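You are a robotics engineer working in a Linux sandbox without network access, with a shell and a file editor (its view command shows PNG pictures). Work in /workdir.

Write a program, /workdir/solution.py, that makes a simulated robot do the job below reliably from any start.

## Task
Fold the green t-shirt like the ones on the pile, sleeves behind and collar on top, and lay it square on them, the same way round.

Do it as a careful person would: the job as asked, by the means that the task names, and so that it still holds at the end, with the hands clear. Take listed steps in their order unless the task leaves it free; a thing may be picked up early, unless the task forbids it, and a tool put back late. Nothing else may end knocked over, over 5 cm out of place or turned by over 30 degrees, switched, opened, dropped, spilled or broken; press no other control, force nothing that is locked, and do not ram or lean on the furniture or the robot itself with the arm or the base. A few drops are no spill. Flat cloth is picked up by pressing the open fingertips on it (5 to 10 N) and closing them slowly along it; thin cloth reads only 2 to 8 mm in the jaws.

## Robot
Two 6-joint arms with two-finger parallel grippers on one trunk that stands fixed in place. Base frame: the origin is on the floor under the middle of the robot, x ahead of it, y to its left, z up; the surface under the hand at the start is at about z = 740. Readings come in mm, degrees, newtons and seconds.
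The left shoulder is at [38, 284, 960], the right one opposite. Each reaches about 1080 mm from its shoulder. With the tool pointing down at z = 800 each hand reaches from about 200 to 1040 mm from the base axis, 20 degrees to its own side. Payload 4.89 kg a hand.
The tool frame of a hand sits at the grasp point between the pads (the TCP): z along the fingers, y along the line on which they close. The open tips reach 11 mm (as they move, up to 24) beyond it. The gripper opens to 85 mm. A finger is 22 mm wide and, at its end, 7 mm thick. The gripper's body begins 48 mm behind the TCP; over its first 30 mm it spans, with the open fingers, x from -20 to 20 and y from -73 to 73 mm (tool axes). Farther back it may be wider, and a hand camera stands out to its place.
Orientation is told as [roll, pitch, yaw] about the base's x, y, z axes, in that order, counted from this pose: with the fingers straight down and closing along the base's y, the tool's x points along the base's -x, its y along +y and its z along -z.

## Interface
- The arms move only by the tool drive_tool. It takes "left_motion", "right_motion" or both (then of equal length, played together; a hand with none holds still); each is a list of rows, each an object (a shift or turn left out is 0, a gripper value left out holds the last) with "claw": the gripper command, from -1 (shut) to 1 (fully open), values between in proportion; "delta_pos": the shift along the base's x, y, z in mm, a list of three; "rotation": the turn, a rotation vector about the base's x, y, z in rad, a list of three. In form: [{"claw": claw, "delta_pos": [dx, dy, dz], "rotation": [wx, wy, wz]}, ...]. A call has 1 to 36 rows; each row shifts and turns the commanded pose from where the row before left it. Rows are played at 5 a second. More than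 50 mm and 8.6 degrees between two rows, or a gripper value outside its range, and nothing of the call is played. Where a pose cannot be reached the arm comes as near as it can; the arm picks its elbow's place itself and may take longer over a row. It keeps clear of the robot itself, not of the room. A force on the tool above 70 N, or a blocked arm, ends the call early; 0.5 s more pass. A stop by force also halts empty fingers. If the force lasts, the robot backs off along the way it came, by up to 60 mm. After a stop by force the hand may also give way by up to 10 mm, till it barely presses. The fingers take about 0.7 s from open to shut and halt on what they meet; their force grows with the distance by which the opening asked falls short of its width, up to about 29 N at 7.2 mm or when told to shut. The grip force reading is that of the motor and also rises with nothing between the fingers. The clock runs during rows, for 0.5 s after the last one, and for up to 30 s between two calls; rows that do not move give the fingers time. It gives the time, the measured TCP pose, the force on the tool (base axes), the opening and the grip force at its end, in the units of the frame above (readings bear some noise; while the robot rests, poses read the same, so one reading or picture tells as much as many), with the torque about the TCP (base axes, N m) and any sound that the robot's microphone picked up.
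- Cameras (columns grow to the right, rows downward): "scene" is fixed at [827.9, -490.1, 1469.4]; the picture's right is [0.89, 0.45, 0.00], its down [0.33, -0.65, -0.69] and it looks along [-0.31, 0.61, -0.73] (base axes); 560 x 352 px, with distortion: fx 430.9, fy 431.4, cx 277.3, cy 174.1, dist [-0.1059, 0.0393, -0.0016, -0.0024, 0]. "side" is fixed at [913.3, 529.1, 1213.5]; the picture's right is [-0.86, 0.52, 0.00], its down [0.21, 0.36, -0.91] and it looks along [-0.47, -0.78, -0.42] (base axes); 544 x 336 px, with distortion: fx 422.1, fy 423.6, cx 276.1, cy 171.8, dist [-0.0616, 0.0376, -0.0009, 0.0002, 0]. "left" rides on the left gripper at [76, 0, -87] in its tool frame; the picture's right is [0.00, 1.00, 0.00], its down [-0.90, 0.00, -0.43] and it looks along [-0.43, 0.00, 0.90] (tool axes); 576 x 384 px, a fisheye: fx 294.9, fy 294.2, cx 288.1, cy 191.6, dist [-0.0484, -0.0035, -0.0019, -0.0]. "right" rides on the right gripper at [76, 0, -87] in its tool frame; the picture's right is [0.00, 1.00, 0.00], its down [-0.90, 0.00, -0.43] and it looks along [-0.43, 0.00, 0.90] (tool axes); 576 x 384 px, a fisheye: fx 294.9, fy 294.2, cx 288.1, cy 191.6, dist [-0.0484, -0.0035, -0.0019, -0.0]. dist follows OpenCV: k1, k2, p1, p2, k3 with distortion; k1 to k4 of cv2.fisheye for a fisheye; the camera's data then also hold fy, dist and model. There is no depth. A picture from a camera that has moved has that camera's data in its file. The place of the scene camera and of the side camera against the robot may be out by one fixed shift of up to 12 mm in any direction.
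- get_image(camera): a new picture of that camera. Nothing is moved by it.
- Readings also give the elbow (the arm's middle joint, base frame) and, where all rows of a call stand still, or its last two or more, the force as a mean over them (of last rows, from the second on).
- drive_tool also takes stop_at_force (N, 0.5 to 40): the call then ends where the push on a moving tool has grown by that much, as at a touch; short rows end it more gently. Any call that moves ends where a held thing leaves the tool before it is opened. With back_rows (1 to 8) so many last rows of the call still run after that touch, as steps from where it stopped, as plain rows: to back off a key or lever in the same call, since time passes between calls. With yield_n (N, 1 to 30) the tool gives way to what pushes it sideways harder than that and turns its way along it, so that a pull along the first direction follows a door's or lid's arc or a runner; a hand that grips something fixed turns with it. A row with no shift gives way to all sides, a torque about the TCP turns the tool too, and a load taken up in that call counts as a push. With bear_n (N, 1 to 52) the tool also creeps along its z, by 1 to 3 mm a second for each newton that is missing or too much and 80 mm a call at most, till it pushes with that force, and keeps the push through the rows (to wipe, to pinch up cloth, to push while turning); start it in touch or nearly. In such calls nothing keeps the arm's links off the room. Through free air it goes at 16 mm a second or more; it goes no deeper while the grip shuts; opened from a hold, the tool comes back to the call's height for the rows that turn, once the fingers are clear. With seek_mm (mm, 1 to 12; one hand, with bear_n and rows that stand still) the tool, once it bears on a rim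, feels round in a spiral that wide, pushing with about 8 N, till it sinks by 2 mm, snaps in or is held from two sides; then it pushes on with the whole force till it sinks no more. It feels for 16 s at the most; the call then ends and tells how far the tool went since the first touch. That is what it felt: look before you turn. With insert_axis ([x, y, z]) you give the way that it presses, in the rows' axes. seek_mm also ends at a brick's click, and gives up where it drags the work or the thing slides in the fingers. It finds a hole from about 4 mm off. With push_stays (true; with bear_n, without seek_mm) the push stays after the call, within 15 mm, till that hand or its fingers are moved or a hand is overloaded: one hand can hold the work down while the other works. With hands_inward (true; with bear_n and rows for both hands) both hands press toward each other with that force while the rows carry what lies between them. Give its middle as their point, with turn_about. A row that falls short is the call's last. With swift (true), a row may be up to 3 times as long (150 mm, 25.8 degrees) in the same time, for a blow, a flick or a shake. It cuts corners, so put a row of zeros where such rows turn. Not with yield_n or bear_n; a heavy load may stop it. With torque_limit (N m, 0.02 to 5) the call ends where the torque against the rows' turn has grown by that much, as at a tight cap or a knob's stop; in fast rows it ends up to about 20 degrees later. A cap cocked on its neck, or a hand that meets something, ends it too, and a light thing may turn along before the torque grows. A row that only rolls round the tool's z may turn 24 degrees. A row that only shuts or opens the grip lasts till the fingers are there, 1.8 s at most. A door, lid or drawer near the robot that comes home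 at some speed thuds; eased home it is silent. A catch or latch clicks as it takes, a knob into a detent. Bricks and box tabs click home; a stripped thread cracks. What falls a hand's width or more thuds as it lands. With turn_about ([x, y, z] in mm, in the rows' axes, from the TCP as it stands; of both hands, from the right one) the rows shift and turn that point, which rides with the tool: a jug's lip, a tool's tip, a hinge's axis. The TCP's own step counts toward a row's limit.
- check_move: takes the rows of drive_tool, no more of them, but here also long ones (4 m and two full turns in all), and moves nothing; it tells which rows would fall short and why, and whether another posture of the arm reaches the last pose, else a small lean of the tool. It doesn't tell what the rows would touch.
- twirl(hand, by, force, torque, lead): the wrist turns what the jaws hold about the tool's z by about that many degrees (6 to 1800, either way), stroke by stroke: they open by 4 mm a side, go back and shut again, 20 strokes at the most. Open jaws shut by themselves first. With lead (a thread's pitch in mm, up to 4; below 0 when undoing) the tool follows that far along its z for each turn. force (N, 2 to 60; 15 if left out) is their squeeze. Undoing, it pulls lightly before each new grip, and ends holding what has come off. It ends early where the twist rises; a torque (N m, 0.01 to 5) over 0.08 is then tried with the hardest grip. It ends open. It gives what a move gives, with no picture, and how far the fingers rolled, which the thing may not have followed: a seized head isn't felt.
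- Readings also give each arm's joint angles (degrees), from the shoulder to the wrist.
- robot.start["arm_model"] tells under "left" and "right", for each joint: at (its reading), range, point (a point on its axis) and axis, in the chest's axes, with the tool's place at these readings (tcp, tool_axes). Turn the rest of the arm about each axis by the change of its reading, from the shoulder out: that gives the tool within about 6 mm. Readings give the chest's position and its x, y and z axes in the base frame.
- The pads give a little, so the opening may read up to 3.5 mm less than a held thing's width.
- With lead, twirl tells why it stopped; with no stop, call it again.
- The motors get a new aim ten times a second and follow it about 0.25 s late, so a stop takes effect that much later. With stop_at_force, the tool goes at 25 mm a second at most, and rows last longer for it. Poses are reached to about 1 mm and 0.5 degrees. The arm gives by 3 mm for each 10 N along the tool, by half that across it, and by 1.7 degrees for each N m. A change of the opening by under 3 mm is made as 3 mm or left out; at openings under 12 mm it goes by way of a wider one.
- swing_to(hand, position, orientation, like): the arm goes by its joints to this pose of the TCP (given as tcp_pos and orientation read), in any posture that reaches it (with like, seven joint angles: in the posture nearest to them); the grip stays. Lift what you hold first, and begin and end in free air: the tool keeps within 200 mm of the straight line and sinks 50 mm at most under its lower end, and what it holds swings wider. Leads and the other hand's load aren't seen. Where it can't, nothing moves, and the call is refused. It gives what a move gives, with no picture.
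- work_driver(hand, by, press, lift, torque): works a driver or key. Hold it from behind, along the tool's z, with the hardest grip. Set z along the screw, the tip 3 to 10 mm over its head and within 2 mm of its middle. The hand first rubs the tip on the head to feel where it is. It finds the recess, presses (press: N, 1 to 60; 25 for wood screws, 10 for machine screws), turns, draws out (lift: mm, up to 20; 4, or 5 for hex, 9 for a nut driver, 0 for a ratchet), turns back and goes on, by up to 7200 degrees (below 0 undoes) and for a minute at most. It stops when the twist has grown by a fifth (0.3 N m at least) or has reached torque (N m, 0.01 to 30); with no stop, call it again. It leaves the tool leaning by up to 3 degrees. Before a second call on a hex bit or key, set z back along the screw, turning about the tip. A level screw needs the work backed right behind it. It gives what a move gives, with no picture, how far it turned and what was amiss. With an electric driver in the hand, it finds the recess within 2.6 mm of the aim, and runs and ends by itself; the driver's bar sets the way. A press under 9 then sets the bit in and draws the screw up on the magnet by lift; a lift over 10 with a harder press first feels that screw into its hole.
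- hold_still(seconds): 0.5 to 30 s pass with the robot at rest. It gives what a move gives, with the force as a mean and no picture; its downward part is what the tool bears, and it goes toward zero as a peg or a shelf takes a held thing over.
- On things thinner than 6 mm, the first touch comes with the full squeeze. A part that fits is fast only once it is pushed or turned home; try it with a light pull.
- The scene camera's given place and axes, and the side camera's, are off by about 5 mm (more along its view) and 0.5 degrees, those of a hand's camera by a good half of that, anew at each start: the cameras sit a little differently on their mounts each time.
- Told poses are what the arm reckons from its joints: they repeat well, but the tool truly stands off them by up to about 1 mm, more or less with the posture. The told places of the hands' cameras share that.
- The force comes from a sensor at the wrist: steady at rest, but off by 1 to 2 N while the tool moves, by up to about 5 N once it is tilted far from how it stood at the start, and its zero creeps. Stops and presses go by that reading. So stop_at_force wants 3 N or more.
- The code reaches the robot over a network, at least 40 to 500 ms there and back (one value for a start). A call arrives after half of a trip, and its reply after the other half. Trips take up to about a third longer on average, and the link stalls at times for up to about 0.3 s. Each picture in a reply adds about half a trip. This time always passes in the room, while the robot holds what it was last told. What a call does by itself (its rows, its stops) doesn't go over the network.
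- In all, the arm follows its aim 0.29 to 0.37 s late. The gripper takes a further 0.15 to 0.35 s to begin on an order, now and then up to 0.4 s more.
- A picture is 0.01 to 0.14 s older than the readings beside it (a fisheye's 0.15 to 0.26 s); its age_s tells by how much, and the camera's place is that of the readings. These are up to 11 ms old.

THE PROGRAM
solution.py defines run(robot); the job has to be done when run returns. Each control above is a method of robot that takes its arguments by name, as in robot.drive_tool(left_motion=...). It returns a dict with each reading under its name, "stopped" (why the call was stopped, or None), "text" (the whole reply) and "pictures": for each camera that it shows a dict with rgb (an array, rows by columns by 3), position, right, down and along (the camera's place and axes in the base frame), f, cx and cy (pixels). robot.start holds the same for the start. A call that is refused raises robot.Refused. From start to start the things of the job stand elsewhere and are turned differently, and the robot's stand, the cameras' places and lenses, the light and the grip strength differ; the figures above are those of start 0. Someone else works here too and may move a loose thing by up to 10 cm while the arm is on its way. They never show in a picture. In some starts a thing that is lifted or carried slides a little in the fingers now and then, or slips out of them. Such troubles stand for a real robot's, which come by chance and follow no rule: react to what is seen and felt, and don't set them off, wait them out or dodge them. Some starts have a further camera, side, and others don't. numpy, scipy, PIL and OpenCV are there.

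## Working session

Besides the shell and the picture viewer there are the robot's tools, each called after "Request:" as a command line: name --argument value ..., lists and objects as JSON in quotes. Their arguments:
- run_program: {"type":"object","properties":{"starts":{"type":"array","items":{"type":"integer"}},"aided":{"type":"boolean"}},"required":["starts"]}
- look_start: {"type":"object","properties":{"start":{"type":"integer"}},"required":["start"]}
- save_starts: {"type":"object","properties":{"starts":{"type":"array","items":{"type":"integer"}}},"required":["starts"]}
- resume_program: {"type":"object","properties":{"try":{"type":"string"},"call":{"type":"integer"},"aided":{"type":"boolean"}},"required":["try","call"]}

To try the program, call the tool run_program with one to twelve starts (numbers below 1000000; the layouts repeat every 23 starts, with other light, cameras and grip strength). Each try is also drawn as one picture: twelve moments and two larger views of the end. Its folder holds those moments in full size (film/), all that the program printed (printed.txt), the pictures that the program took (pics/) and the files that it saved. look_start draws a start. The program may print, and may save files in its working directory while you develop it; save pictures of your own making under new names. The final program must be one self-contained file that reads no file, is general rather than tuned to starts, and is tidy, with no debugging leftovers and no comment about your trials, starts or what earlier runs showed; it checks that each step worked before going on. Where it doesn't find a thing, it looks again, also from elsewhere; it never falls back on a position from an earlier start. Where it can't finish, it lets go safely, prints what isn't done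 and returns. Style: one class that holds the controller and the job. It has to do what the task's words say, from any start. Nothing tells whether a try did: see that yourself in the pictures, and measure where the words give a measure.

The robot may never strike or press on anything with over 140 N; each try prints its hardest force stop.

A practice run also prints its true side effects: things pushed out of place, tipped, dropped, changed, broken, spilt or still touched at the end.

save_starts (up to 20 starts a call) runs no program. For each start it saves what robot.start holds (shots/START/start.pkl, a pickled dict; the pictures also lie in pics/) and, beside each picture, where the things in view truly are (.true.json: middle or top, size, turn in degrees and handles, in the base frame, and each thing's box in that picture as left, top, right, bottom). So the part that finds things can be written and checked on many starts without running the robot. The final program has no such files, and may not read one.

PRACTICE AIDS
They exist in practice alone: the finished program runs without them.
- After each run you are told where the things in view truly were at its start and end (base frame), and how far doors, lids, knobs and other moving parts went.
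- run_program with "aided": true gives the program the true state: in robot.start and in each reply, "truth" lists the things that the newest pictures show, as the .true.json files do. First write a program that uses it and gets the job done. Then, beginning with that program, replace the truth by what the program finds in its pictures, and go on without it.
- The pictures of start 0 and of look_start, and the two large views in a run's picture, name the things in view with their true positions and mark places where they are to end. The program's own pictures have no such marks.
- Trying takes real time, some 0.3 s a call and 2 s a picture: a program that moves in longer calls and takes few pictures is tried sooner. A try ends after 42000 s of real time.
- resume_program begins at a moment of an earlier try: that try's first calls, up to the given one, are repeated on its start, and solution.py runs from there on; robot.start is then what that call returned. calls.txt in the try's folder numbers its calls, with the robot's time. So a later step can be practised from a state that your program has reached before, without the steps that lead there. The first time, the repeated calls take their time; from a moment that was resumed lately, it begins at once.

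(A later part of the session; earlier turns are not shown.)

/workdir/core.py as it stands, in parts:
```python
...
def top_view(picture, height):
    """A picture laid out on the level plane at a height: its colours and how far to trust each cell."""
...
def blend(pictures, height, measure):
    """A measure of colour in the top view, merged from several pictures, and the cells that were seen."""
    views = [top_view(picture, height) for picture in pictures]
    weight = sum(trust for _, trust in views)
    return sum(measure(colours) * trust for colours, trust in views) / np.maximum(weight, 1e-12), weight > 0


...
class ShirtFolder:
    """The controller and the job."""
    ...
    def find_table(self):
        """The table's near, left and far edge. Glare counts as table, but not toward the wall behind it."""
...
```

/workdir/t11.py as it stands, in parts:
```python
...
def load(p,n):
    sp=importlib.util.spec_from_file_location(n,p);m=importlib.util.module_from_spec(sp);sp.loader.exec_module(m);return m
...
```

View /workdir/tmp/b.png

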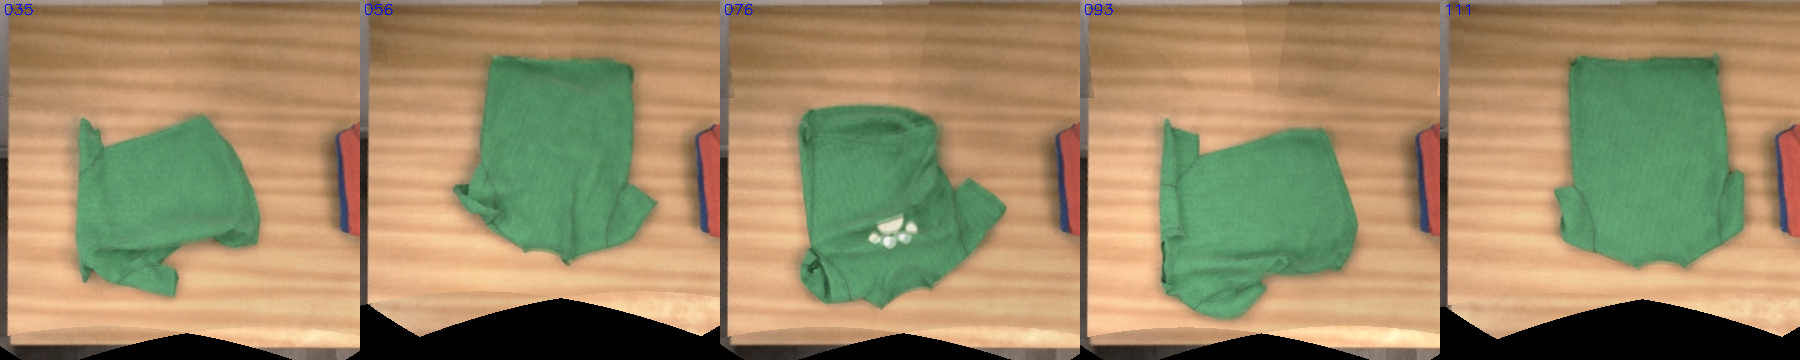

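Request:
run_program --starts '[255,256,258,259,260,261,265,266,269,272,273,274]' --aided false

```text
start 255: the program ran to its end; ended at 1075 s after 456 calls; force stops 0; side effects: none; picture: runs/016_start255/film.png
truly, at the start (base frame, mm): green t-shirt middle [771.0, -96.0, 766.0], its own corners (two of the hem, then the upper outer ends) [[790.0, -100.0, 741.0], [748.0, -48.0, 741.0], [721.0, -15.0, 745.0], [847.0, -159.0, 741.0]], the middle of its top edge [755.0, 18.0, 741.0], 24% lying open; folded red t-shirt middle [764.0, -507.0, 771.0], turned -105.0 degrees; folded blue t-shirt middle [773.0, -507.0, 750.0], turned -107.0 degrees
truly, at the end (base frame, mm): green t-shirt middle [753.0, -523.0, 796.0], its own corners (two of the hem, then the upper outer ends) [[817.0, -480.0, 783.0], [769.0, -603.0, 786.0], [785.0, -553.0, 788.0], [820.0, -479.0, 783.0]], the middle of its top edge [884.0, -554.0, 764.0], 32% lying open
truly, parts that move: white cake box lid flap turns from 90 (shut) to 0 (open) degrees: 0 at the start, 0 to 0 on the way, 0 at the end; white cake box right lid wing turns from 90 (shut) to 0 (open) degrees: 0 at the start, 0 to 0 on the way, 0 at the end; white cake box lid turns from 90 (shut) to 0 (open) degrees: 0 at the start, 0 to 0 on the way, 0 at the end; white cake box left lid wing turns from 90 (shut) to 0 (open) degrees: 0 at the start, 0 to 0 on the way, 0 at the end; white cake box left back ear turns from 90 (shut) to 0 (open) degrees: 0 at the start, 0 to 0 on the way, 0 at the end
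15 s: spreading the shirt
49 s: spreading the shirt
82 s: spreading the shirt
120 s: spreading the shirt
156 s: spreading the shirt
193 s: spreading the shirt
225 s: spreading the shirt
264 s: spreading the shirt
300 s: spreading the shirt
340 s: spreading the shirt
378 s: spreading the shirt
414 s: spreading the shirt
452 s: spreading the shirt
489 s: spreading the shirt
525 s: spreading the shirt
562 s: spreading the shirt
600 s: spreading the shirt
637 s: spreading the shirt
684 s: spreading the shirt
718 s: spreading the shirt
761 s: spreading the shirt
795 s: spreading the shirt
837 s: spreading the shirt
869 s: spreading the shirt
900 s: fold 1 of 3
920 s: fold 2 of 3
940 s: fold 3 of 3
992 s: laying it on the pile
1074 s: done: the shirt lies folded on the pile

start 256: the program ran to its end; ended at 215 s after 97 calls; force stops 0; side effects: none; picture: runs/016_start256/film.png
truly, at the start (base frame, mm): green t-shirt middle [758.0, 242.0, 766.0], its own corners (two of the hem, then the upper outer ends) [[775.0, 236.0, 741.0], [740.0, 293.0, 741.0], [718.0, 328.0, 745.0], [825.0, 170.0, 741.0]], the middle of its top edge [755.0, 357.0, 741.0], 24% lying open; folded red t-shirt middle [804.0, -118.0, 771.0], turned -83.0 degrees; folded blue t-shirt middle [816.0, -109.0, 750.0], turned -86.0 degrees
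truly, at the end (base frame, mm): green t-shirt middle [787.0, -118.0, 796.0], its own corners (two of the hem, then the upper outer ends) [[857.0, -60.0, 786.0], [878.0, -178.0, 797.0], [841.0, -98.0, 811.0], [822.0, -161.0, 788.0]], the middle of its top edge [896.0, -82.0, 783.0], 29% lying open; white cake box left lid wing middle [596.0, -522.0, 741.0], turned to 0.0 degrees (shut 90.0, open 0.0)
truly, parts that move: white cake box lid flap turns from 90 (shut) to 0 (open) degrees: 0 at the start, 0 to 0 on the way, 0 at the end; white cake box lid turns from 90 (shut) to 0 (open) degrees: 0 at the start, 0 to 0 on the way, 0 at the end; white cake box right lid wing turns from 90 (shut) to 0 (open) degrees: 0 at the start, 0 to 0 on the way, 0 at the end; white cake box left lid wing turns from 90 (shut) to 0 (open) degrees: 0 at the start, 0 to 0 on the way, 0 at the end; white cake box back wall turns from 90 (shut) to 0 (open) degrees: -0 at the start, -0 to -0 on the way, -0 at the end
15 s: spreading the shirt
55 s: spreading the shirt
90 s: fold 1 of 3
111 s: fold 2 of 3
140 s: fold 3 of 3
169 s: laying it on the pile
215 s: done: the shirt lies folded on the pile

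start 258: the program ran to its end; ended at 226 s after 117 calls; force stops 0; side effects: none; picture: runs/016_start258/film.png
truly, at the start (base frame, mm): green t-shirt middle [801.0, -78.0, 766.0], its own corners (two of the hem, then the upper outer ends) [[817.0, -88.0, 741.0], [795.0, -25.0, 741.0], [780.0, 15.0, 745.0], [852.0, -162.0, 741.0]], the middle of its top edge [822.0, 35.0, 741.0], 24% lying open; folded red t-shirt middle [750.0, -385.0, 771.0], turned -102.0 degrees; folded blue t-shirt middle [760.0, -386.0, 750.0], turned -105.0 degrees
truly, at the end (base frame, mm): green t-shirt middle [735.0, -384.0, 796.0], its own corners (two of the hem, then the upper outer ends) [[817.0, -345.0, 783.0], [808.0, -422.0, 792.0], [777.0, -426.0, 797.0], [769.0, -344.0, 800.0]], the middle of its top edge [845.0, -398.0, 783.0], 27% lying open
truly, parts that move: white cake box lid flap turns from 90 (shut) to 0 (open) degrees: 0 at the start, 0 to 0 on the way, 0 at the end; white cake box right lid wing turns from 90 (shut) to 0 (open) degrees: 0 at the start, 0 to 0 on the way, 0 at the end; white cake box lid turns from 90 (shut) to 0 (open) degrees: 0 at the start, 0 to 0 on the way, 0 at the end; white cake box left lid wing turns from 90 (shut) to 0 (open) degrees: 0 at the start, 0 to 0 on the way, 0 at the end
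14 s: spreading the shirt
59 s: spreading the shirt
90 s: fold 1 of 3
109 s: fold 2 of 3
129 s: fold 3 of 3
169 s: laying it on the pile
220 s: setback: a move ended early (stopped in row 3 (right hand): the held thing left the tool; the commanded pose is now the measured one)
226 s: done: the shirt lies folded on the pile

start 259: the program ran to its end; ended at 266 s after 116 calls; force stops 0; side effects: none; picture: runs/016_start259/film.png
truly, at the start (base frame, mm): green t-shirt middle [737.0, -37.0, 766.0], its own corners (two of the hem, then the upper outer ends) [[754.0, -44.0, 741.0], [722.0, 14.0, 741.0], [701.0, 51.0, 745.0], [801.0, -112.0, 741.0]], the middle of its top edge [740.0, 78.0, 741.0], 24% lying open; folded red t-shirt middle [808.0, -502.0, 771.0], turned -64.0 degrees; folded blue t-shirt middle [815.0, -497.0, 750.0], turned -67.0 degrees
truly, at the end (base frame, mm): green t-shirt middle [798.0, -507.0, 795.0], its own corners (two of the hem, then the upper outer ends) [[830.0, -410.0, 786.0], [892.0, -526.0, 790.0], [837.0, -445.0, 800.0], [823.0, -509.0, 787.0]], the middle of its top edge [903.0, -454.0, 783.0], 30% lying open
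truly, parts that move: white cake box lid flap turns from 90 (shut) to 0 (open) degrees: 0 at the start, 0 to 0 on the way, 0 at the end; white cake box right lid wing turns from 90 (shut) to 0 (open) degrees: 0 at the start, 0 to 0 on the way, 0 at the end; white cake box lid turns from 90 (shut) to 0 (open) degrees: 0 at the start, 0 to 0 on the way, 0 at the end; white cake box left lid wing turns from 90 (shut) to 0 (open) degrees: 0 at the start, 0 to 0 on the way, 0 at the end; white cake box right back ear turns from 90 (shut) to 0 (open) degrees: 0 at the start, 0 to 0 on the way, 0 at the end; white cake box back wall turns from 90 (shut) to 0 (open) degrees: -0 at the start, -0 to -0 on the way, -0 at the end
16 s: spreading the shirt
69 s: spreading the shirt
103 s: fold 1 of 3
126 s: fold 2 of 3
151 s: fold 3 of 3
197 s: laying it on the pile
266 s: done: the shirt lies folded on the pile

start 260: the program ran to its end; ended at 261 s after 117 calls; force stops 0; side effects: none; picture: runs/016_start260/film.png
truly, at the start (base frame, mm): green t-shirt middle [780.0, -72.0, 766.0], its own corners (two of the hem, then the upper outer ends) [[794.0, -85.0, 741.0], [785.0, -18.0, 741.0], [779.0, 23.0, 745.0], [812.0, -165.0, 741.0]], the middle of its top edge [825.0, 34.0, 741.0], 24% lying open; folded red t-shirt middle [722.0, -379.0, 771.0], turned -101.0 degrees; folded blue t-shirt middle [732.0, -381.0, 750.0], turned -103.0 degrees
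truly, at the end (base frame, mm): green t-shirt middle [636.0, 0.0, 753.0], its own corners (two of the hem, then the upper outer ends) [[554.0, 6.0, 754.0], [559.0, -40.0, 755.0], [619.0, 14.0, 756.0], [609.0, 33.0, 762.0]], the middle of its top edge [522.0, -10.0, 742.0], 27% lying open
truly, parts that move: white cake box lid flap turns from 90 (shut) to 0 (open) degrees: 0 at the start, 0 to 0 on the way, 0 at the end
13 s: spreading the shirt
60 s: spreading the shirt
92 s: fold 1 of 3
112 s: fold 2 of 3
131 s: fold 3 of 3
159 s: laying it on the pile
159 s: setback: the pile is out of reach
176 s: laying it on the pile
176 s: setback: the pile is out of reach
193 s: laying it on the pile
193 s: setback: the pile is out of reach
210 s: laying it on the pile
210 s: setback: the pile is out of reach
230 s: laying it on the pile
230 s: setback: the pile is out of reach
249 s: laying it on the pile
249 s: setback: the pile is out of reach
261 s: not done: the shirt is not folded and on the pile

start 261: the program ran to its end; ended at 108 s after 60 calls; force stops 0; side effects: tee on the floor; picture: runs/016_start261/film.png
truly, at the start (base frame, mm): green t-shirt middle [707.0, 47.0, 766.0], its own corners (two of the hem, then the upper outer ends) [[721.0, 34.0, 741.0], [713.0, 101.0, 741.0], [707.0, 142.0, 745.0], [738.0, -46.0, 741.0]], the middle of its top edge [753.0, 153.0, 741.0], 24% lying open; folded red t-shirt middle [790.0, -412.0, 771.0], turned -77.0 degrees; folded blue t-shirt middle [800.0, -400.0, 750.0], turned -80.0 degrees
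truly, at the end (base frame, mm): green t-shirt middle [432.0, 196.0, 13.0], its own corners (two of the hem, then the upper outer ends) [[521.0, 51.0, 7.0], [625.0, 154.0, 2.0], [420.0, 246.0, 1.0], [265.0, 128.0, 12.0]], the middle of its top edge [294.0, 233.0, 6.0], 43% lying open
truly, parts that move: white cake box lid flap turns from 90 (shut) to 0 (open) degrees: 0 at the start, 0 to 0 on the way, 0 at the end; white cake box lid turns from 90 (shut) to 0 (open) degrees: 0 at the start, 0 to 0 on the way, 0 at the end; white cake box right lid wing turns from 90 (shut) to 0 (open) degrees: 0 at the start, 0 to 0 on the way, 0 at the end; white cake box left lid wing turns from 90 (shut) to 0 (open) degrees: 0 at the start, 0 to 0 on the way, 0 at the end
16 s: spreading the shirt
56 s: spreading the shirt
62 s: setback: the cloth is not where it was seen
65 s: setback: a hand did not get where it was sent
67 s: spreading the shirt
74 s: setback: the cloth is not where it was seen
80 s: spreading the shirt
86 s: setback: the cloth is not where it was seen
89 s: spreading the shirt
94 s: setback: a hand did not get where it was sent
99 s: spreading the shirt
104 s: setback: a hand did not get where it was sent
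108 s: not done: the shirt is not folded and on the pile

start 265: the program ran to its end; ended at 219 s after 116 calls; force stops 0; side effects: none; picture: runs/016_start265/film.png
truly, at the start (base frame, mm): green t-shirt middle [823.0, -26.0, 766.0], its own corners (two of the hem, then the upper outer ends) [[839.0, -37.0, 741.0], [820.0, 27.0, 741.0], [807.0, 67.0, 745.0], [869.0, -114.0, 741.0]], the middle of its top edge [851.0, 85.0, 741.0], 24% lying open; folded red t-shirt middle [822.0, -339.0, 771.0], turned -116.0 degrees; folded blue t-shirt middle [831.0, -335.0, 750.0], turned -119.0 degrees
truly, at the end (base frame, mm): green t-shirt middle [805.0, -332.0, 796.0], its own corners (two of the hem, then the upper outer ends) [[889.0, -323.0, 787.0], [825.0, -409.0, 797.0], [867.0, -317.0, 804.0], [840.0, -334.0, 791.0]], the middle of its top edge [915.0, -372.0, 783.0], 28% lying open
truly, parts that move: white cake box lid flap turns from 90 (shut) to 0 (open) degrees: 0 at the start, 0 to 0 on the way, 0 at the end; white cake box right lid wing turns from 90 (shut) to 0 (open) degrees: 0 at the start, 0 to 0 on the way, 0 at the end; white cake box lid turns from 90 (shut) to 0 (open) degrees: 0 at the start, 0 to 0 on the way, 0 at the end
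13 s: spreading the shirt
50 s: spreading the shirt
80 s: fold 1 of 3
99 s: fold 2 of 3
120 s: fold 3 of 3
159 s: laying it on the pile
219 s: done: the shirt lies folded on the pile

start 266: the program ran to its end; ended at 216 s after 116 calls; force stops 0; side effects: none; picture: runs/016_start266/film.png
truly, at the start (base frame, mm): green t-shirt middle [746.0, -29.0, 766.0], its own corners (two of the hem, then the upper outer ends) [[765.0, -33.0, 741.0], [723.0, 19.0, 741.0], [697.0, 52.0, 745.0], [822.0, -93.0, 741.0]], the middle of its top edge [730.0, 85.0, 741.0], 24% lying open; folded red t-shirt middle [721.0, -354.0, 771.0], turned -115.0 degrees; folded blue t-shirt middle [730.0, -350.0, 750.0], turned -117.0 degrees
truly, at the end (base frame, mm): green t-shirt middle [706.0, -350.0, 794.0], its own corners (two of the hem, then the upper outer ends) [[805.0, -342.0, 788.0], [756.0, -452.0, 786.0], [737.0, -344.0, 795.0], [738.0, -370.0, 795.0]], the middle of its top edge [819.0, -382.0, 783.0], 30% lying open
truly, parts that move: white cake box lid flap turns from 90 (shut) to 0 (open) degrees: 0 at the start, 0 to 0 on the way, 0 at the end
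14 s: spreading the shirt
46 s: spreading the shirt
76 s: fold 1 of 3
97 s: fold 2 of 3
117 s: fold 3 of 3
156 s: laying it on the pile
216 s: done: the shirt lies folded on the pile

start 269: the program ran to its end; ended at 898 s after 411 calls; force stops 0; side effects: none; picture: runs/016_start269/film.png
truly, at the start (base frame, mm): green t-shirt middle [744.0, -60.0, 766.0], its own corners (two of the hem, then the upper outer ends) [[762.0, -65.0, 741.0], [722.0, -11.0, 741.0], [697.0, 22.0, 745.0], [817.0, -126.0, 741.0]], the middle of its top edge [731.0, 54.0, 741.0], 24% lying open; folded red t-shirt middle [613.0, -367.0, 771.0], turned -107.0 degrees; folded blue t-shirt middle [622.0, -365.0, 750.0], turned -110.0 degrees
truly, at the end (base frame, mm): green t-shirt middle [599.0, -371.0, 796.0], its own corners (two of the hem, then the upper outer ends) [[674.0, -355.0, 783.0], [601.0, -470.0, 784.0], [616.0, -476.0, 792.0], [650.0, -407.0, 790.0]], the middle of its top edge [721.0, -419.0, 784.0], 31% lying open; folded red t-shirt middle [613.0, -367.0, 771.0], turned -107.0 degrees; folded blue t-shirt middle [622.0, -365.0, 750.0], turned -110.0 degrees
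truly, parts that move: white cake box lid flap turns from 90 (shut) to 0 (open) degrees: 0 at the start, 0 to 0 on the way, 0 at the end; white cake box left lid wing turns from 90 (shut) to 0 (open) degrees: 0 at the start, 0 to 0 on the way, 0 at the end; white cake box lid turns from 90 (shut) to 0 (open) degrees: 0 at the start, 0 to 0 on the way, 0 at the end; white cake box right lid wing turns from 90 (shut) to 0 (open) degrees: 0 at the start, 0 to 0 on the way, 0 at the end
16 s: spreading the shirt
52 s: spreading the shirt
86 s: spreading the shirt
120 s: spreading the shirt
158 s: spreading the shirt
191 s: fold 1 of 3
210 s: fold 2 of 3
229 s: tucking in
247 s: tucking in
264 s: fold 3 of 3
292 s: laying it on the pile
337 s: on the pile, but it juts out over the pile and something sticks out and its front is not in the middle on top
367 s: spreading the shirt
403 s: spreading the shirt
437 s: spreading the shirt
473 s: spreading the shirt
512 s: spreading the shirt
543 s: spreading the shirt
576 s: spreading the shirt
612 s: spreading the shirt
647 s: spreading the shirt
680 s: spreading the shirt
713 s: spreading the shirt
753 s: spreading the shirt
786 s: fold 1 of 3
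807 s: fold 2 of 3
827 s: fold 3 of 3
855 s: laying it on the pile
898 s: done: the shirt lies folded on the pile

start 272: the program ran to its end; ended at 247 s after 121 calls; force stops 0; side effects: none; picture: runs/016_start272/film.png
truly, at the start (base frame, mm): green t-shirt middle [720.0, 63.0, 766.0], its own corners (two of the hem, then the upper outer ends) [[739.0, 60.0, 741.0], [694.0, 109.0, 741.0], [665.0, 140.0, 745.0], [800.0, 5.0, 741.0]], the middle of its top edge [696.0, 175.0, 741.0], 24% lying open; folded red t-shirt middle [730.0, -425.0, 771.0], turned -87.0 degrees; folded blue t-shirt middle [741.0, -420.0, 750.0], turned -90.0 degrees
truly, at the end (base frame, mm): green t-shirt middle [709.0, -430.0, 796.0], its own corners (two of the hem, then the upper outer ends) [[787.0, -390.0, 796.0], [792.0, -477.0, 787.0], [731.0, -412.0, 802.0], [735.0, -411.0, 786.0]], the middle of its top edge [821.0, -409.0, 783.0], 28% lying open
truly, parts that move: white cake box lid flap turns from 90 (shut) to 0 (open) degrees: 0 at the start, 0 to 0 on the way, 0 at the end; white cake box right lid wing turns from 90 (shut) to 0 (open) degrees: 0 at the start, 0 to 0 on the way, 0 at the end; white cake box lid turns from 90 (shut) to 0 (open) degrees: 0 at the start, 0 to 0 on the way, 0 at the end; white cake box left lid wing turns from 90 (shut) to 0 (open) degrees: 0 at the start, 0 to 0 on the way, 0 at the end; white cake box right back ear turns from 90 (shut) to 0 (open) degrees: 0 at the start, 0 to 0 on the way, 0 at the end; white cake box back wall turns from 90 (shut) to 0 (open) degrees: -0 at the start, -0 to -0 on the way, -0 at the end; white cake box left back ear turns from 90 (shut) to 0 (open) degrees: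 0 at the start, 0 to 0 on the way, 0 at the end
14 s: spreading the shirt
50 s: spreading the shirt
84 s: fold 1 of 3
106 s: fold 2 of 3
138 s: fold 3 of 3
181 s: laying it on the pile
247 s: done: the shirt lies folded on the pile

start 273: the program ran to its end; ended at 227 s after 99 calls; force stops 0; side effects: none; picture: runs/016_start273/film.png
truly, at the start (base frame, mm): green t-shirt middle [583.0, 400.0, 766.0], its own corners (two of the hem, then the upper outer ends) [[599.0, 388.0, 741.0], [582.0, 453.0, 741.0], [571.0, 494.0, 745.0], [626.0, 310.0, 741.0]], the middle of its top edge [615.0, 510.0, 741.0], 24% lying open; folded red t-shirt middle [590.0, 20.0, 771.0], turned -75.0 degrees; folded blue t-shirt middle [599.0, 33.0, 750.0], turned -78.0 degrees
truly, at the end (base frame, mm): green t-shirt middle [574.0, 21.0, 798.0], its own corners (two of the hem, then the upper outer ends) [[611.0, 58.0, 789.0], [645.0, -16.0, 787.0], [627.0, 75.0, 793.0], [610.0, 26.0, 805.0]], the middle of its top edge [693.0, 78.0, 784.0], 29% lying open; white cake box left lid wing middle [396.0, -422.0, 741.0], turned to 0.0 degrees (shut 90.0, open 0.0); white cake box lid middle [507.0, -425.0, 741.0], turned to 0.0 degrees (shut 90.0, open 0.0); white cake box left back ear middle [387.0, -546.0, 741.0], turned to 0.0 degrees (shut 90.0, open 0.0); white cake box back wall middle [507.0, -546.0, 741.0], turned to -0.0 degrees (shut 90.0, open 0.0); white cake box lid flap middle [507.0, -309.0, 741.0], turned to 0.0 degrees (shut 90.0, open 0.0); white cake box right lid wing middle [618.0, -422.0, 741.0], turned to 0.0 degrees (shut 90.0, open 0.0); white cake box right back ear middle [627.0, -546.0, 741.0], turned to 0.0 degrees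 (shut 90.0, open 0.0)
truly, parts that move: white cake box lid flap turns from 90 (shut) to 0 (open) degrees: 0 at the start, 0 to 0 on the way, 0 at the end; white cake box lid turns from 90 (shut) to 0 (open) degrees: 0 at the start, 0 to 0 on the way, 0 at the end; white cake box right lid wing turns from 90 (shut) to 0 (open) degrees: 0 at the start, 0 to 0 on the way, 0 at the end; white cake box left lid wing turns from 90 (shut) to 0 (open) degrees: 0 at the start, 0 to 0 on the way, 0 at the end; white cake box left back ear turns from 90 (shut) to 0 (open) degrees: 0 at the start, 0 to 0 on the way, 0 at the end; white cake box back wall turns from 90 (shut) to 0 (open) degrees: -0 at the start, -0 to -0 on the way, -0 at the end; white cake box right back ear turns from 90 (shut) to 0 (open) degrees: 0 at the start, 0 to 0 on the way, 0 at the end
16 s: spreading the shirt
56 s: setback: a hand did not get where it was sent
60 s: setback: a hand did not get where it was sent
64 s: spreading the shirt
101 s: fold 1 of 3
126 s: fold 2 of 3
150 s: fold 3 of 3
170 s: setback: a hand did not get where it was sent
185 s: laying it on the pile
227 s: done: the shirt lies folded on the pile

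start 274: the program ran to its end; ended at 175 s after 96 calls; force stops 0; side effects: none; picture: runs/016_start274/film.png
truly, at the start (base frame, mm): green t-shirt middle [517.0, -80.0, 766.0], its own corners (two of the hem, then the upper outer ends) [[534.0, -88.0, 741.0], [502.0, -29.0, 741.0], [482.0, 8.0, 745.0], [580.0, -156.0, 741.0]], the middle of its top edge [521.0, 35.0, 741.0], 24% lying open; folded red t-shirt middle [547.0, -320.0, 771.0], turned -84.0 degrees; folded blue t-shirt middle [558.0, -312.0, 750.0], turned -87.0 degrees
truly, at the end (base frame, mm): green t-shirt middle [537.0, -317.0, 796.0], its own corners (two of the hem, then the upper outer ends) [[605.0, -252.0, 784.0], [621.0, -366.0, 785.0], [595.0, -368.0, 799.0], [570.0, -271.0, 800.0]], the middle of its top edge [646.0, -288.0, 783.0], 28% lying open; folded red t-shirt middle [547.0, -320.0, 771.0], turned -84.0 degrees; folded blue t-shirt middle [558.0, -312.0, 750.0], turned -87.0 degrees
truly, parts that move: white cake box lid flap turns from 90 (shut) to 0 (open) degrees: 0 at the start, 0 to 0 on the way, 0 at the end; white cake box right lid wing turns from 90 (shut) to 0 (open) degrees: 0 at the start, 0 to 0 on the way, 0 at the end; white cake box lid turns from 90 (shut) to 0 (open) degrees: 0 at the start, 0 to 0 on the way, 0 at the end
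13 s: spreading the shirt
47 s: spreading the shirt
77 s: fold 1 of 3
95 s: fold 2 of 3
115 s: fold 3 of 3
141 s: laying it on the pile
174 s: done: the shirt lies folded on the pile
```

```bash
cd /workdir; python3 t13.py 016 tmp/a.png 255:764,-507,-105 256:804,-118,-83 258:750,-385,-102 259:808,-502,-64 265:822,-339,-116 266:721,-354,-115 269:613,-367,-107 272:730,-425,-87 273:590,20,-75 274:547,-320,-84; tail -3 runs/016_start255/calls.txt
```

```text
255 size [240 193] turn 1.1 outermost vs pile edge [collar,left,fold,right] [ 12 -16  -4  33] sticks 6 fill 0.93
256 size [221 198] turn 3.6 outermost vs pile edge [collar,left,fold,right] [-12  10   4   8] sticks 5 fill 0.92
258 size [215 185] turn 7.2 outermost vs pile edge [collar,left,fold,right] [-14   9   7   3] sticks 3 fill 0.93
259 size [226 198] turn 2.6 outermost vs pile edge [collar,left,fold,right] [-4 17  1  1] sticks 6 fill 0.91
265 size [228 179] turn 5.3 outermost vs pile edge [collar,left,fold,right] [-8 -2 11  7] sticks 6 fill 0.95
266 size [229 197] turn 3.1 outermost vs pile edge [collar,left,fold,right] [-5 12  6 18] sticks 10 fill 0.92
269 size [236 195] turn -2.1 outermost vs pile edge [collar,left,fold,right] [ 5  3  0 14] sticks 8 fill 0.93
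272 size [228 187] turn 5.4 outermost vs pile edge [collar,left,fold,right] [-13   2  13  11] sticks 5 fill 0.93
273 size [244 176] turn 6.2 outermost vs pile edge [collar,left,fold,right] [6 1 9 2] sticks 6 fill 0.95
274 size [217 195] turn 3.6 outermost vs pile edge [collar,left,fold,right] [-6 10 -7 11] sticks 8 fill 0.91
454 1071.5 s drive_tool
455 1071.6 s get_image
456 1074.5 s drive_tool
```

View /workdir/tmp/a.png

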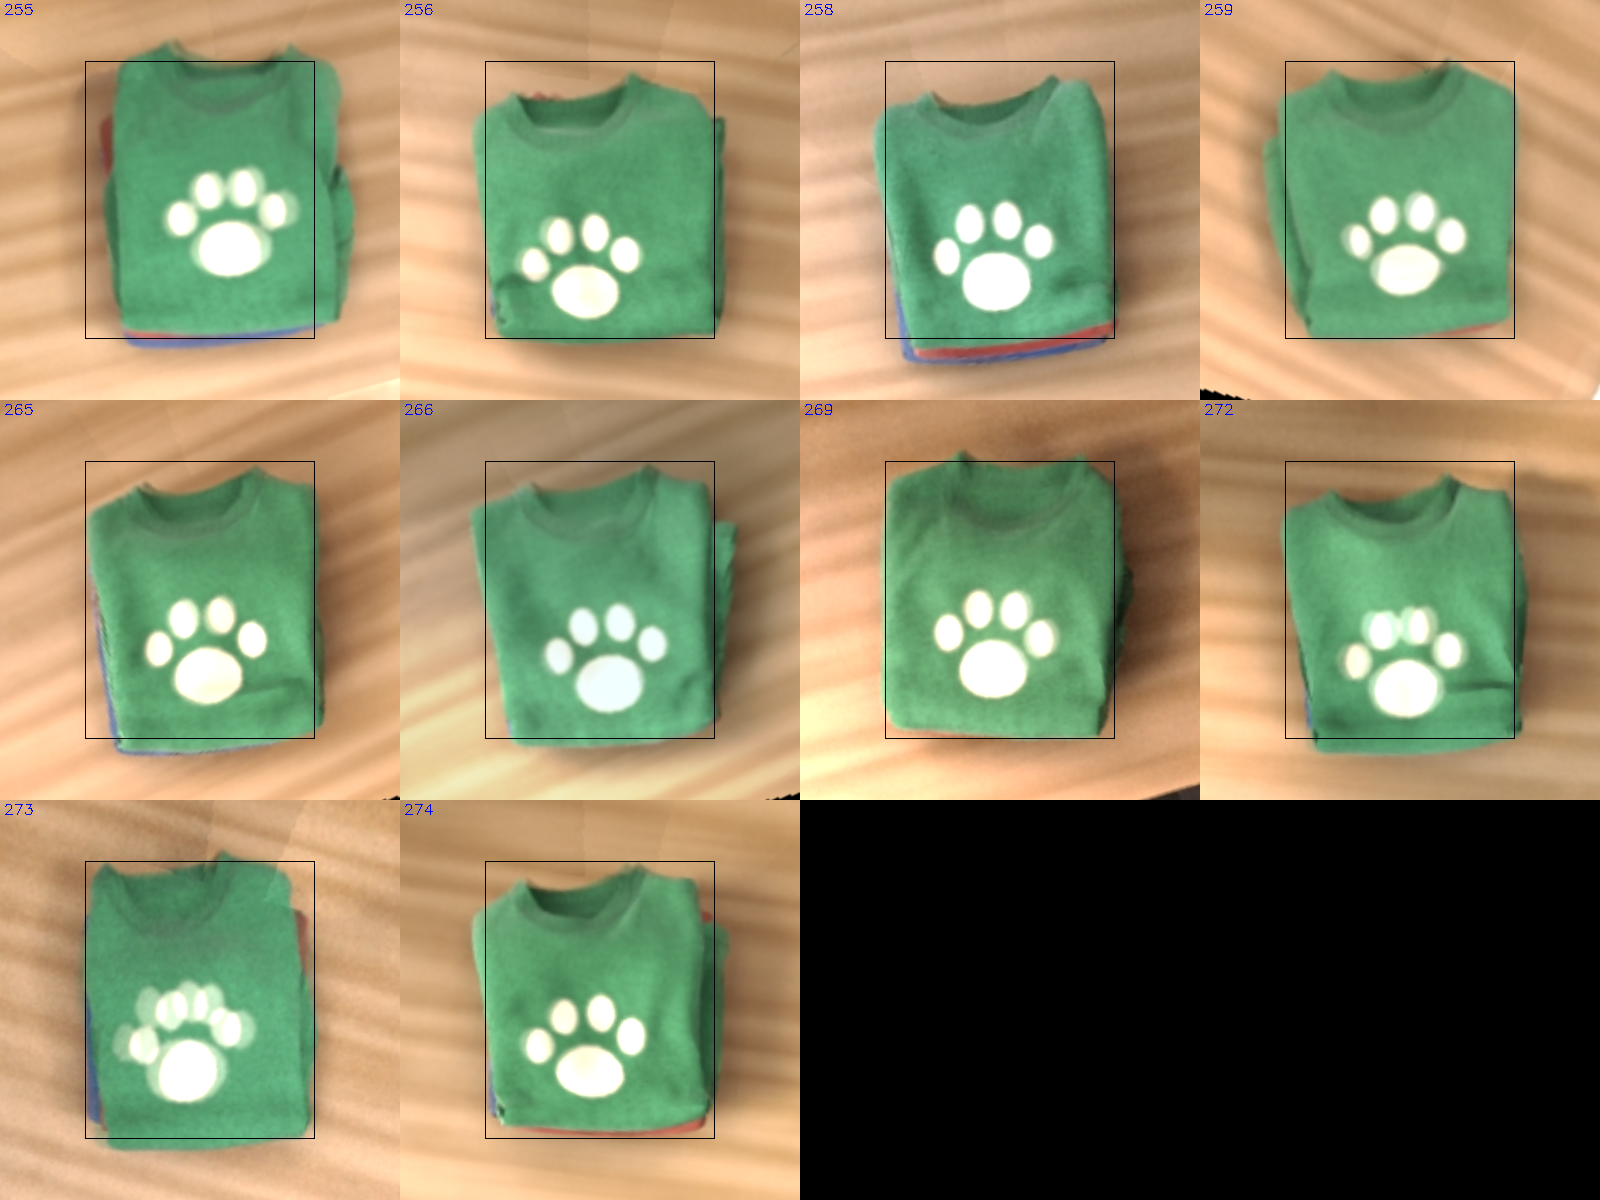

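View /workdir/runs/016_start261/film.png

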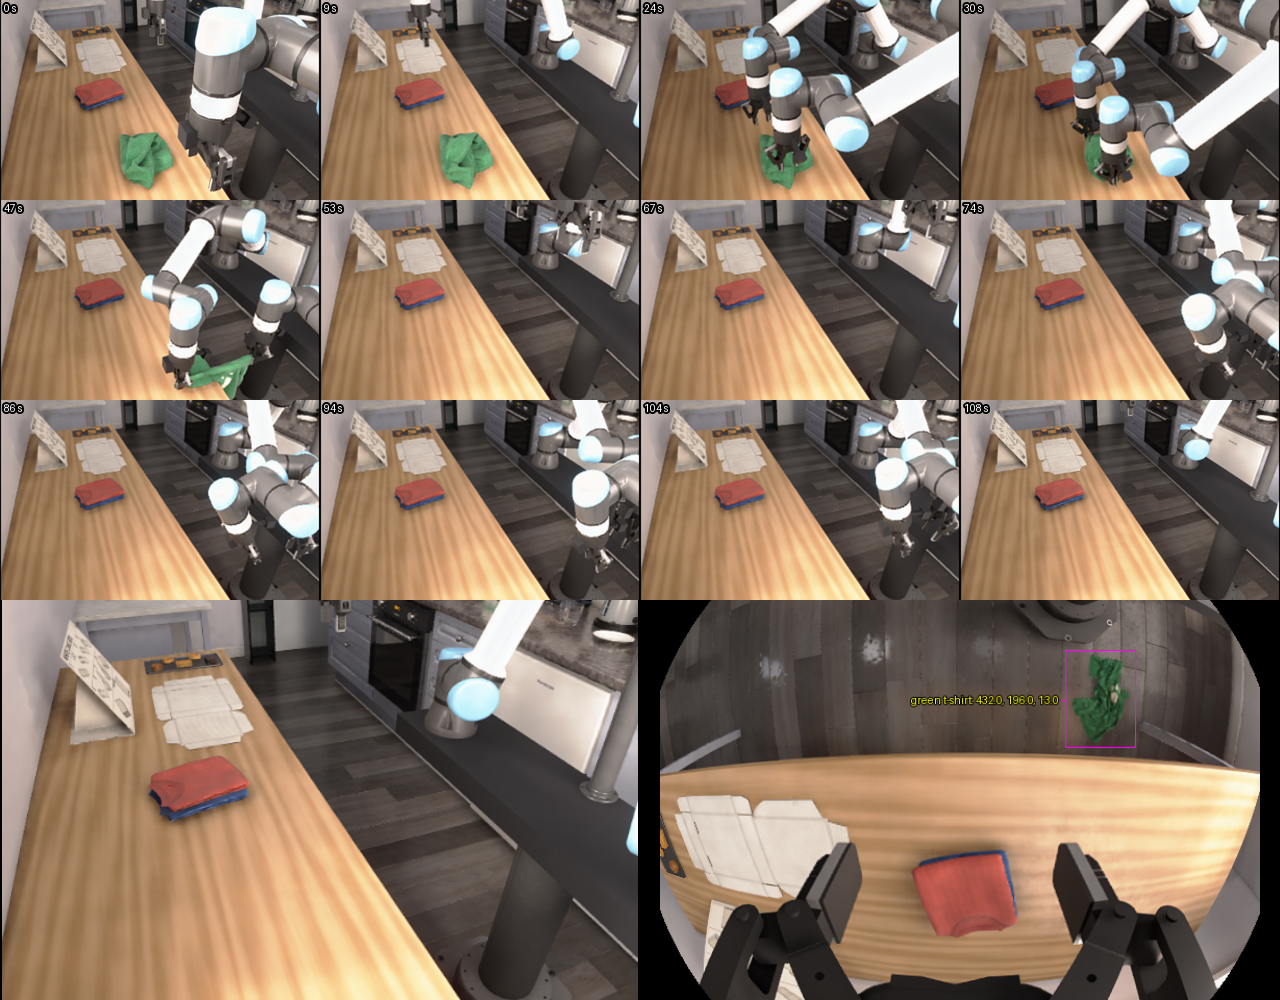

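```bash
cd /workdir; cat > rp.py <<'E'
import glob,json,cv2,numpy as np,core as C
class R: start={'t':0}
def pic(f,o=85.2): return {**json.load(open(f[:-3]+'json')),'rgb':cv2.imread(f)[...,::-1].copy(),'opening':o,'n':int(f.split('/')[-1][:3]),'f_':f}
def files(D): return [f for f in sorted(glob.glob(D+'/pics/*.png')) if ('left' in f or 'right' in f) and not f.split('/')[-1].startswith('000')]
def top(pics,h):
    V=[C.top_view(p,h) for p in pics];w=sum(t for _,t in V);return (sum(c*t[...,None] for c,t in V)/np.maximum(w,1e-12)[...,None]).astype('u1')
E
cat > t14.py <<'E'
from rp import *
import sys
ST=json.load(open('tmp/stands.json'))
for D in sorted(glob.glob('runs/01[1-9]*')):
    s=int(D.split('start')[1]);f=C.ShirtFolder(R);f.pictures=[pic(x) for x in files(D)[:4]];f.find_table();T=ST[str(s%23)]
    print(f"{s}:{f.near-T['near']:.0f},{f.far-T['near']:.0f},{f.left_edge-T['left']:.0f}",end='  ',flush=True)
E
python3 t14.py; python3 - <<'E'
from rp import *
P=[pic(x) for x in files('runs/016_start261')[:4]];im=top(P,740);w,b=(C.blend(P,740,m)[0] for m in(C.woodiness,C.glare))
o=np.hstack([im[...,::-1],np.dstack([0*w,b*255,w*255]).astype('u1')])[::-1];cv2.imwrite('tmp/a.png',cv2.resize(o,None,fx=.8,fy=.8));print(im[100:190:15,350:750:100].reshape(6,-1))
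E
```

```text
138:-4,684,-4  139:-2,690,-10  140:0,696,-16  141:2,694,0  144:4,706,6  149:-20,670,6  150:-6,696,4  152:-8,686,-24  153:-14,680,-4  156:0,684,8  158:-4,692,4  160:-2,692,2  161:-6,692,4  162:-2,698,-2  163:-6,694,-18  164:-2,692,6  165:-22,693,-2  166:-4,692,-12  169:-34,681,-12  170:-4,696,0  171:-4,702,4  173:-50,665,6  178:-10,670,-2  181:-2,698,140  186:-2,690,-12  209:-16,699,-6  210:-2,680,0  212:0,704,-12  213:-14,694,8  214:-75,640,-24  215:-6,692,-10  219:-6,697,2  220:2,694,-18  223:0,692,10  226:-4,704,8  227:-10,692,0  228:-16,676,0  230:-2,690,-2  231:-4,694,-8  233:-4,686,8  234:2,694,0  239:-10,694,8  240:6,700,-2  241:-20,674,0  244:-6,684,-22  245:-12,694,-2  247:-12,686,6  248:4,698,8  252:0,692,4  255:0,696,-6  256:-4,700,4  258:-2,696,-4  259:-2,694,8  260:-22,682,-24  261:-296,419,-108  265:-8,692,4  266:0,694,-14  269:-4,700,4  272:-2,700,4  273:-6,688,0  274:-14,674,2  [[44 33 28 84 68 62 47 41 39 56 48 45]
 [59 47 41 84 71 65 67 61 58 54 47 44]
 [70 56 49 94 78 71 69 59 55 52 45 42]
 [81 66 58 91 74 66 76 65 61 52 45 42]
 [86 67 56 88 71 64 80 67 59 50 45 42]
 [89 67 56 84 67 59 86 70 61 48 40 37]]
```

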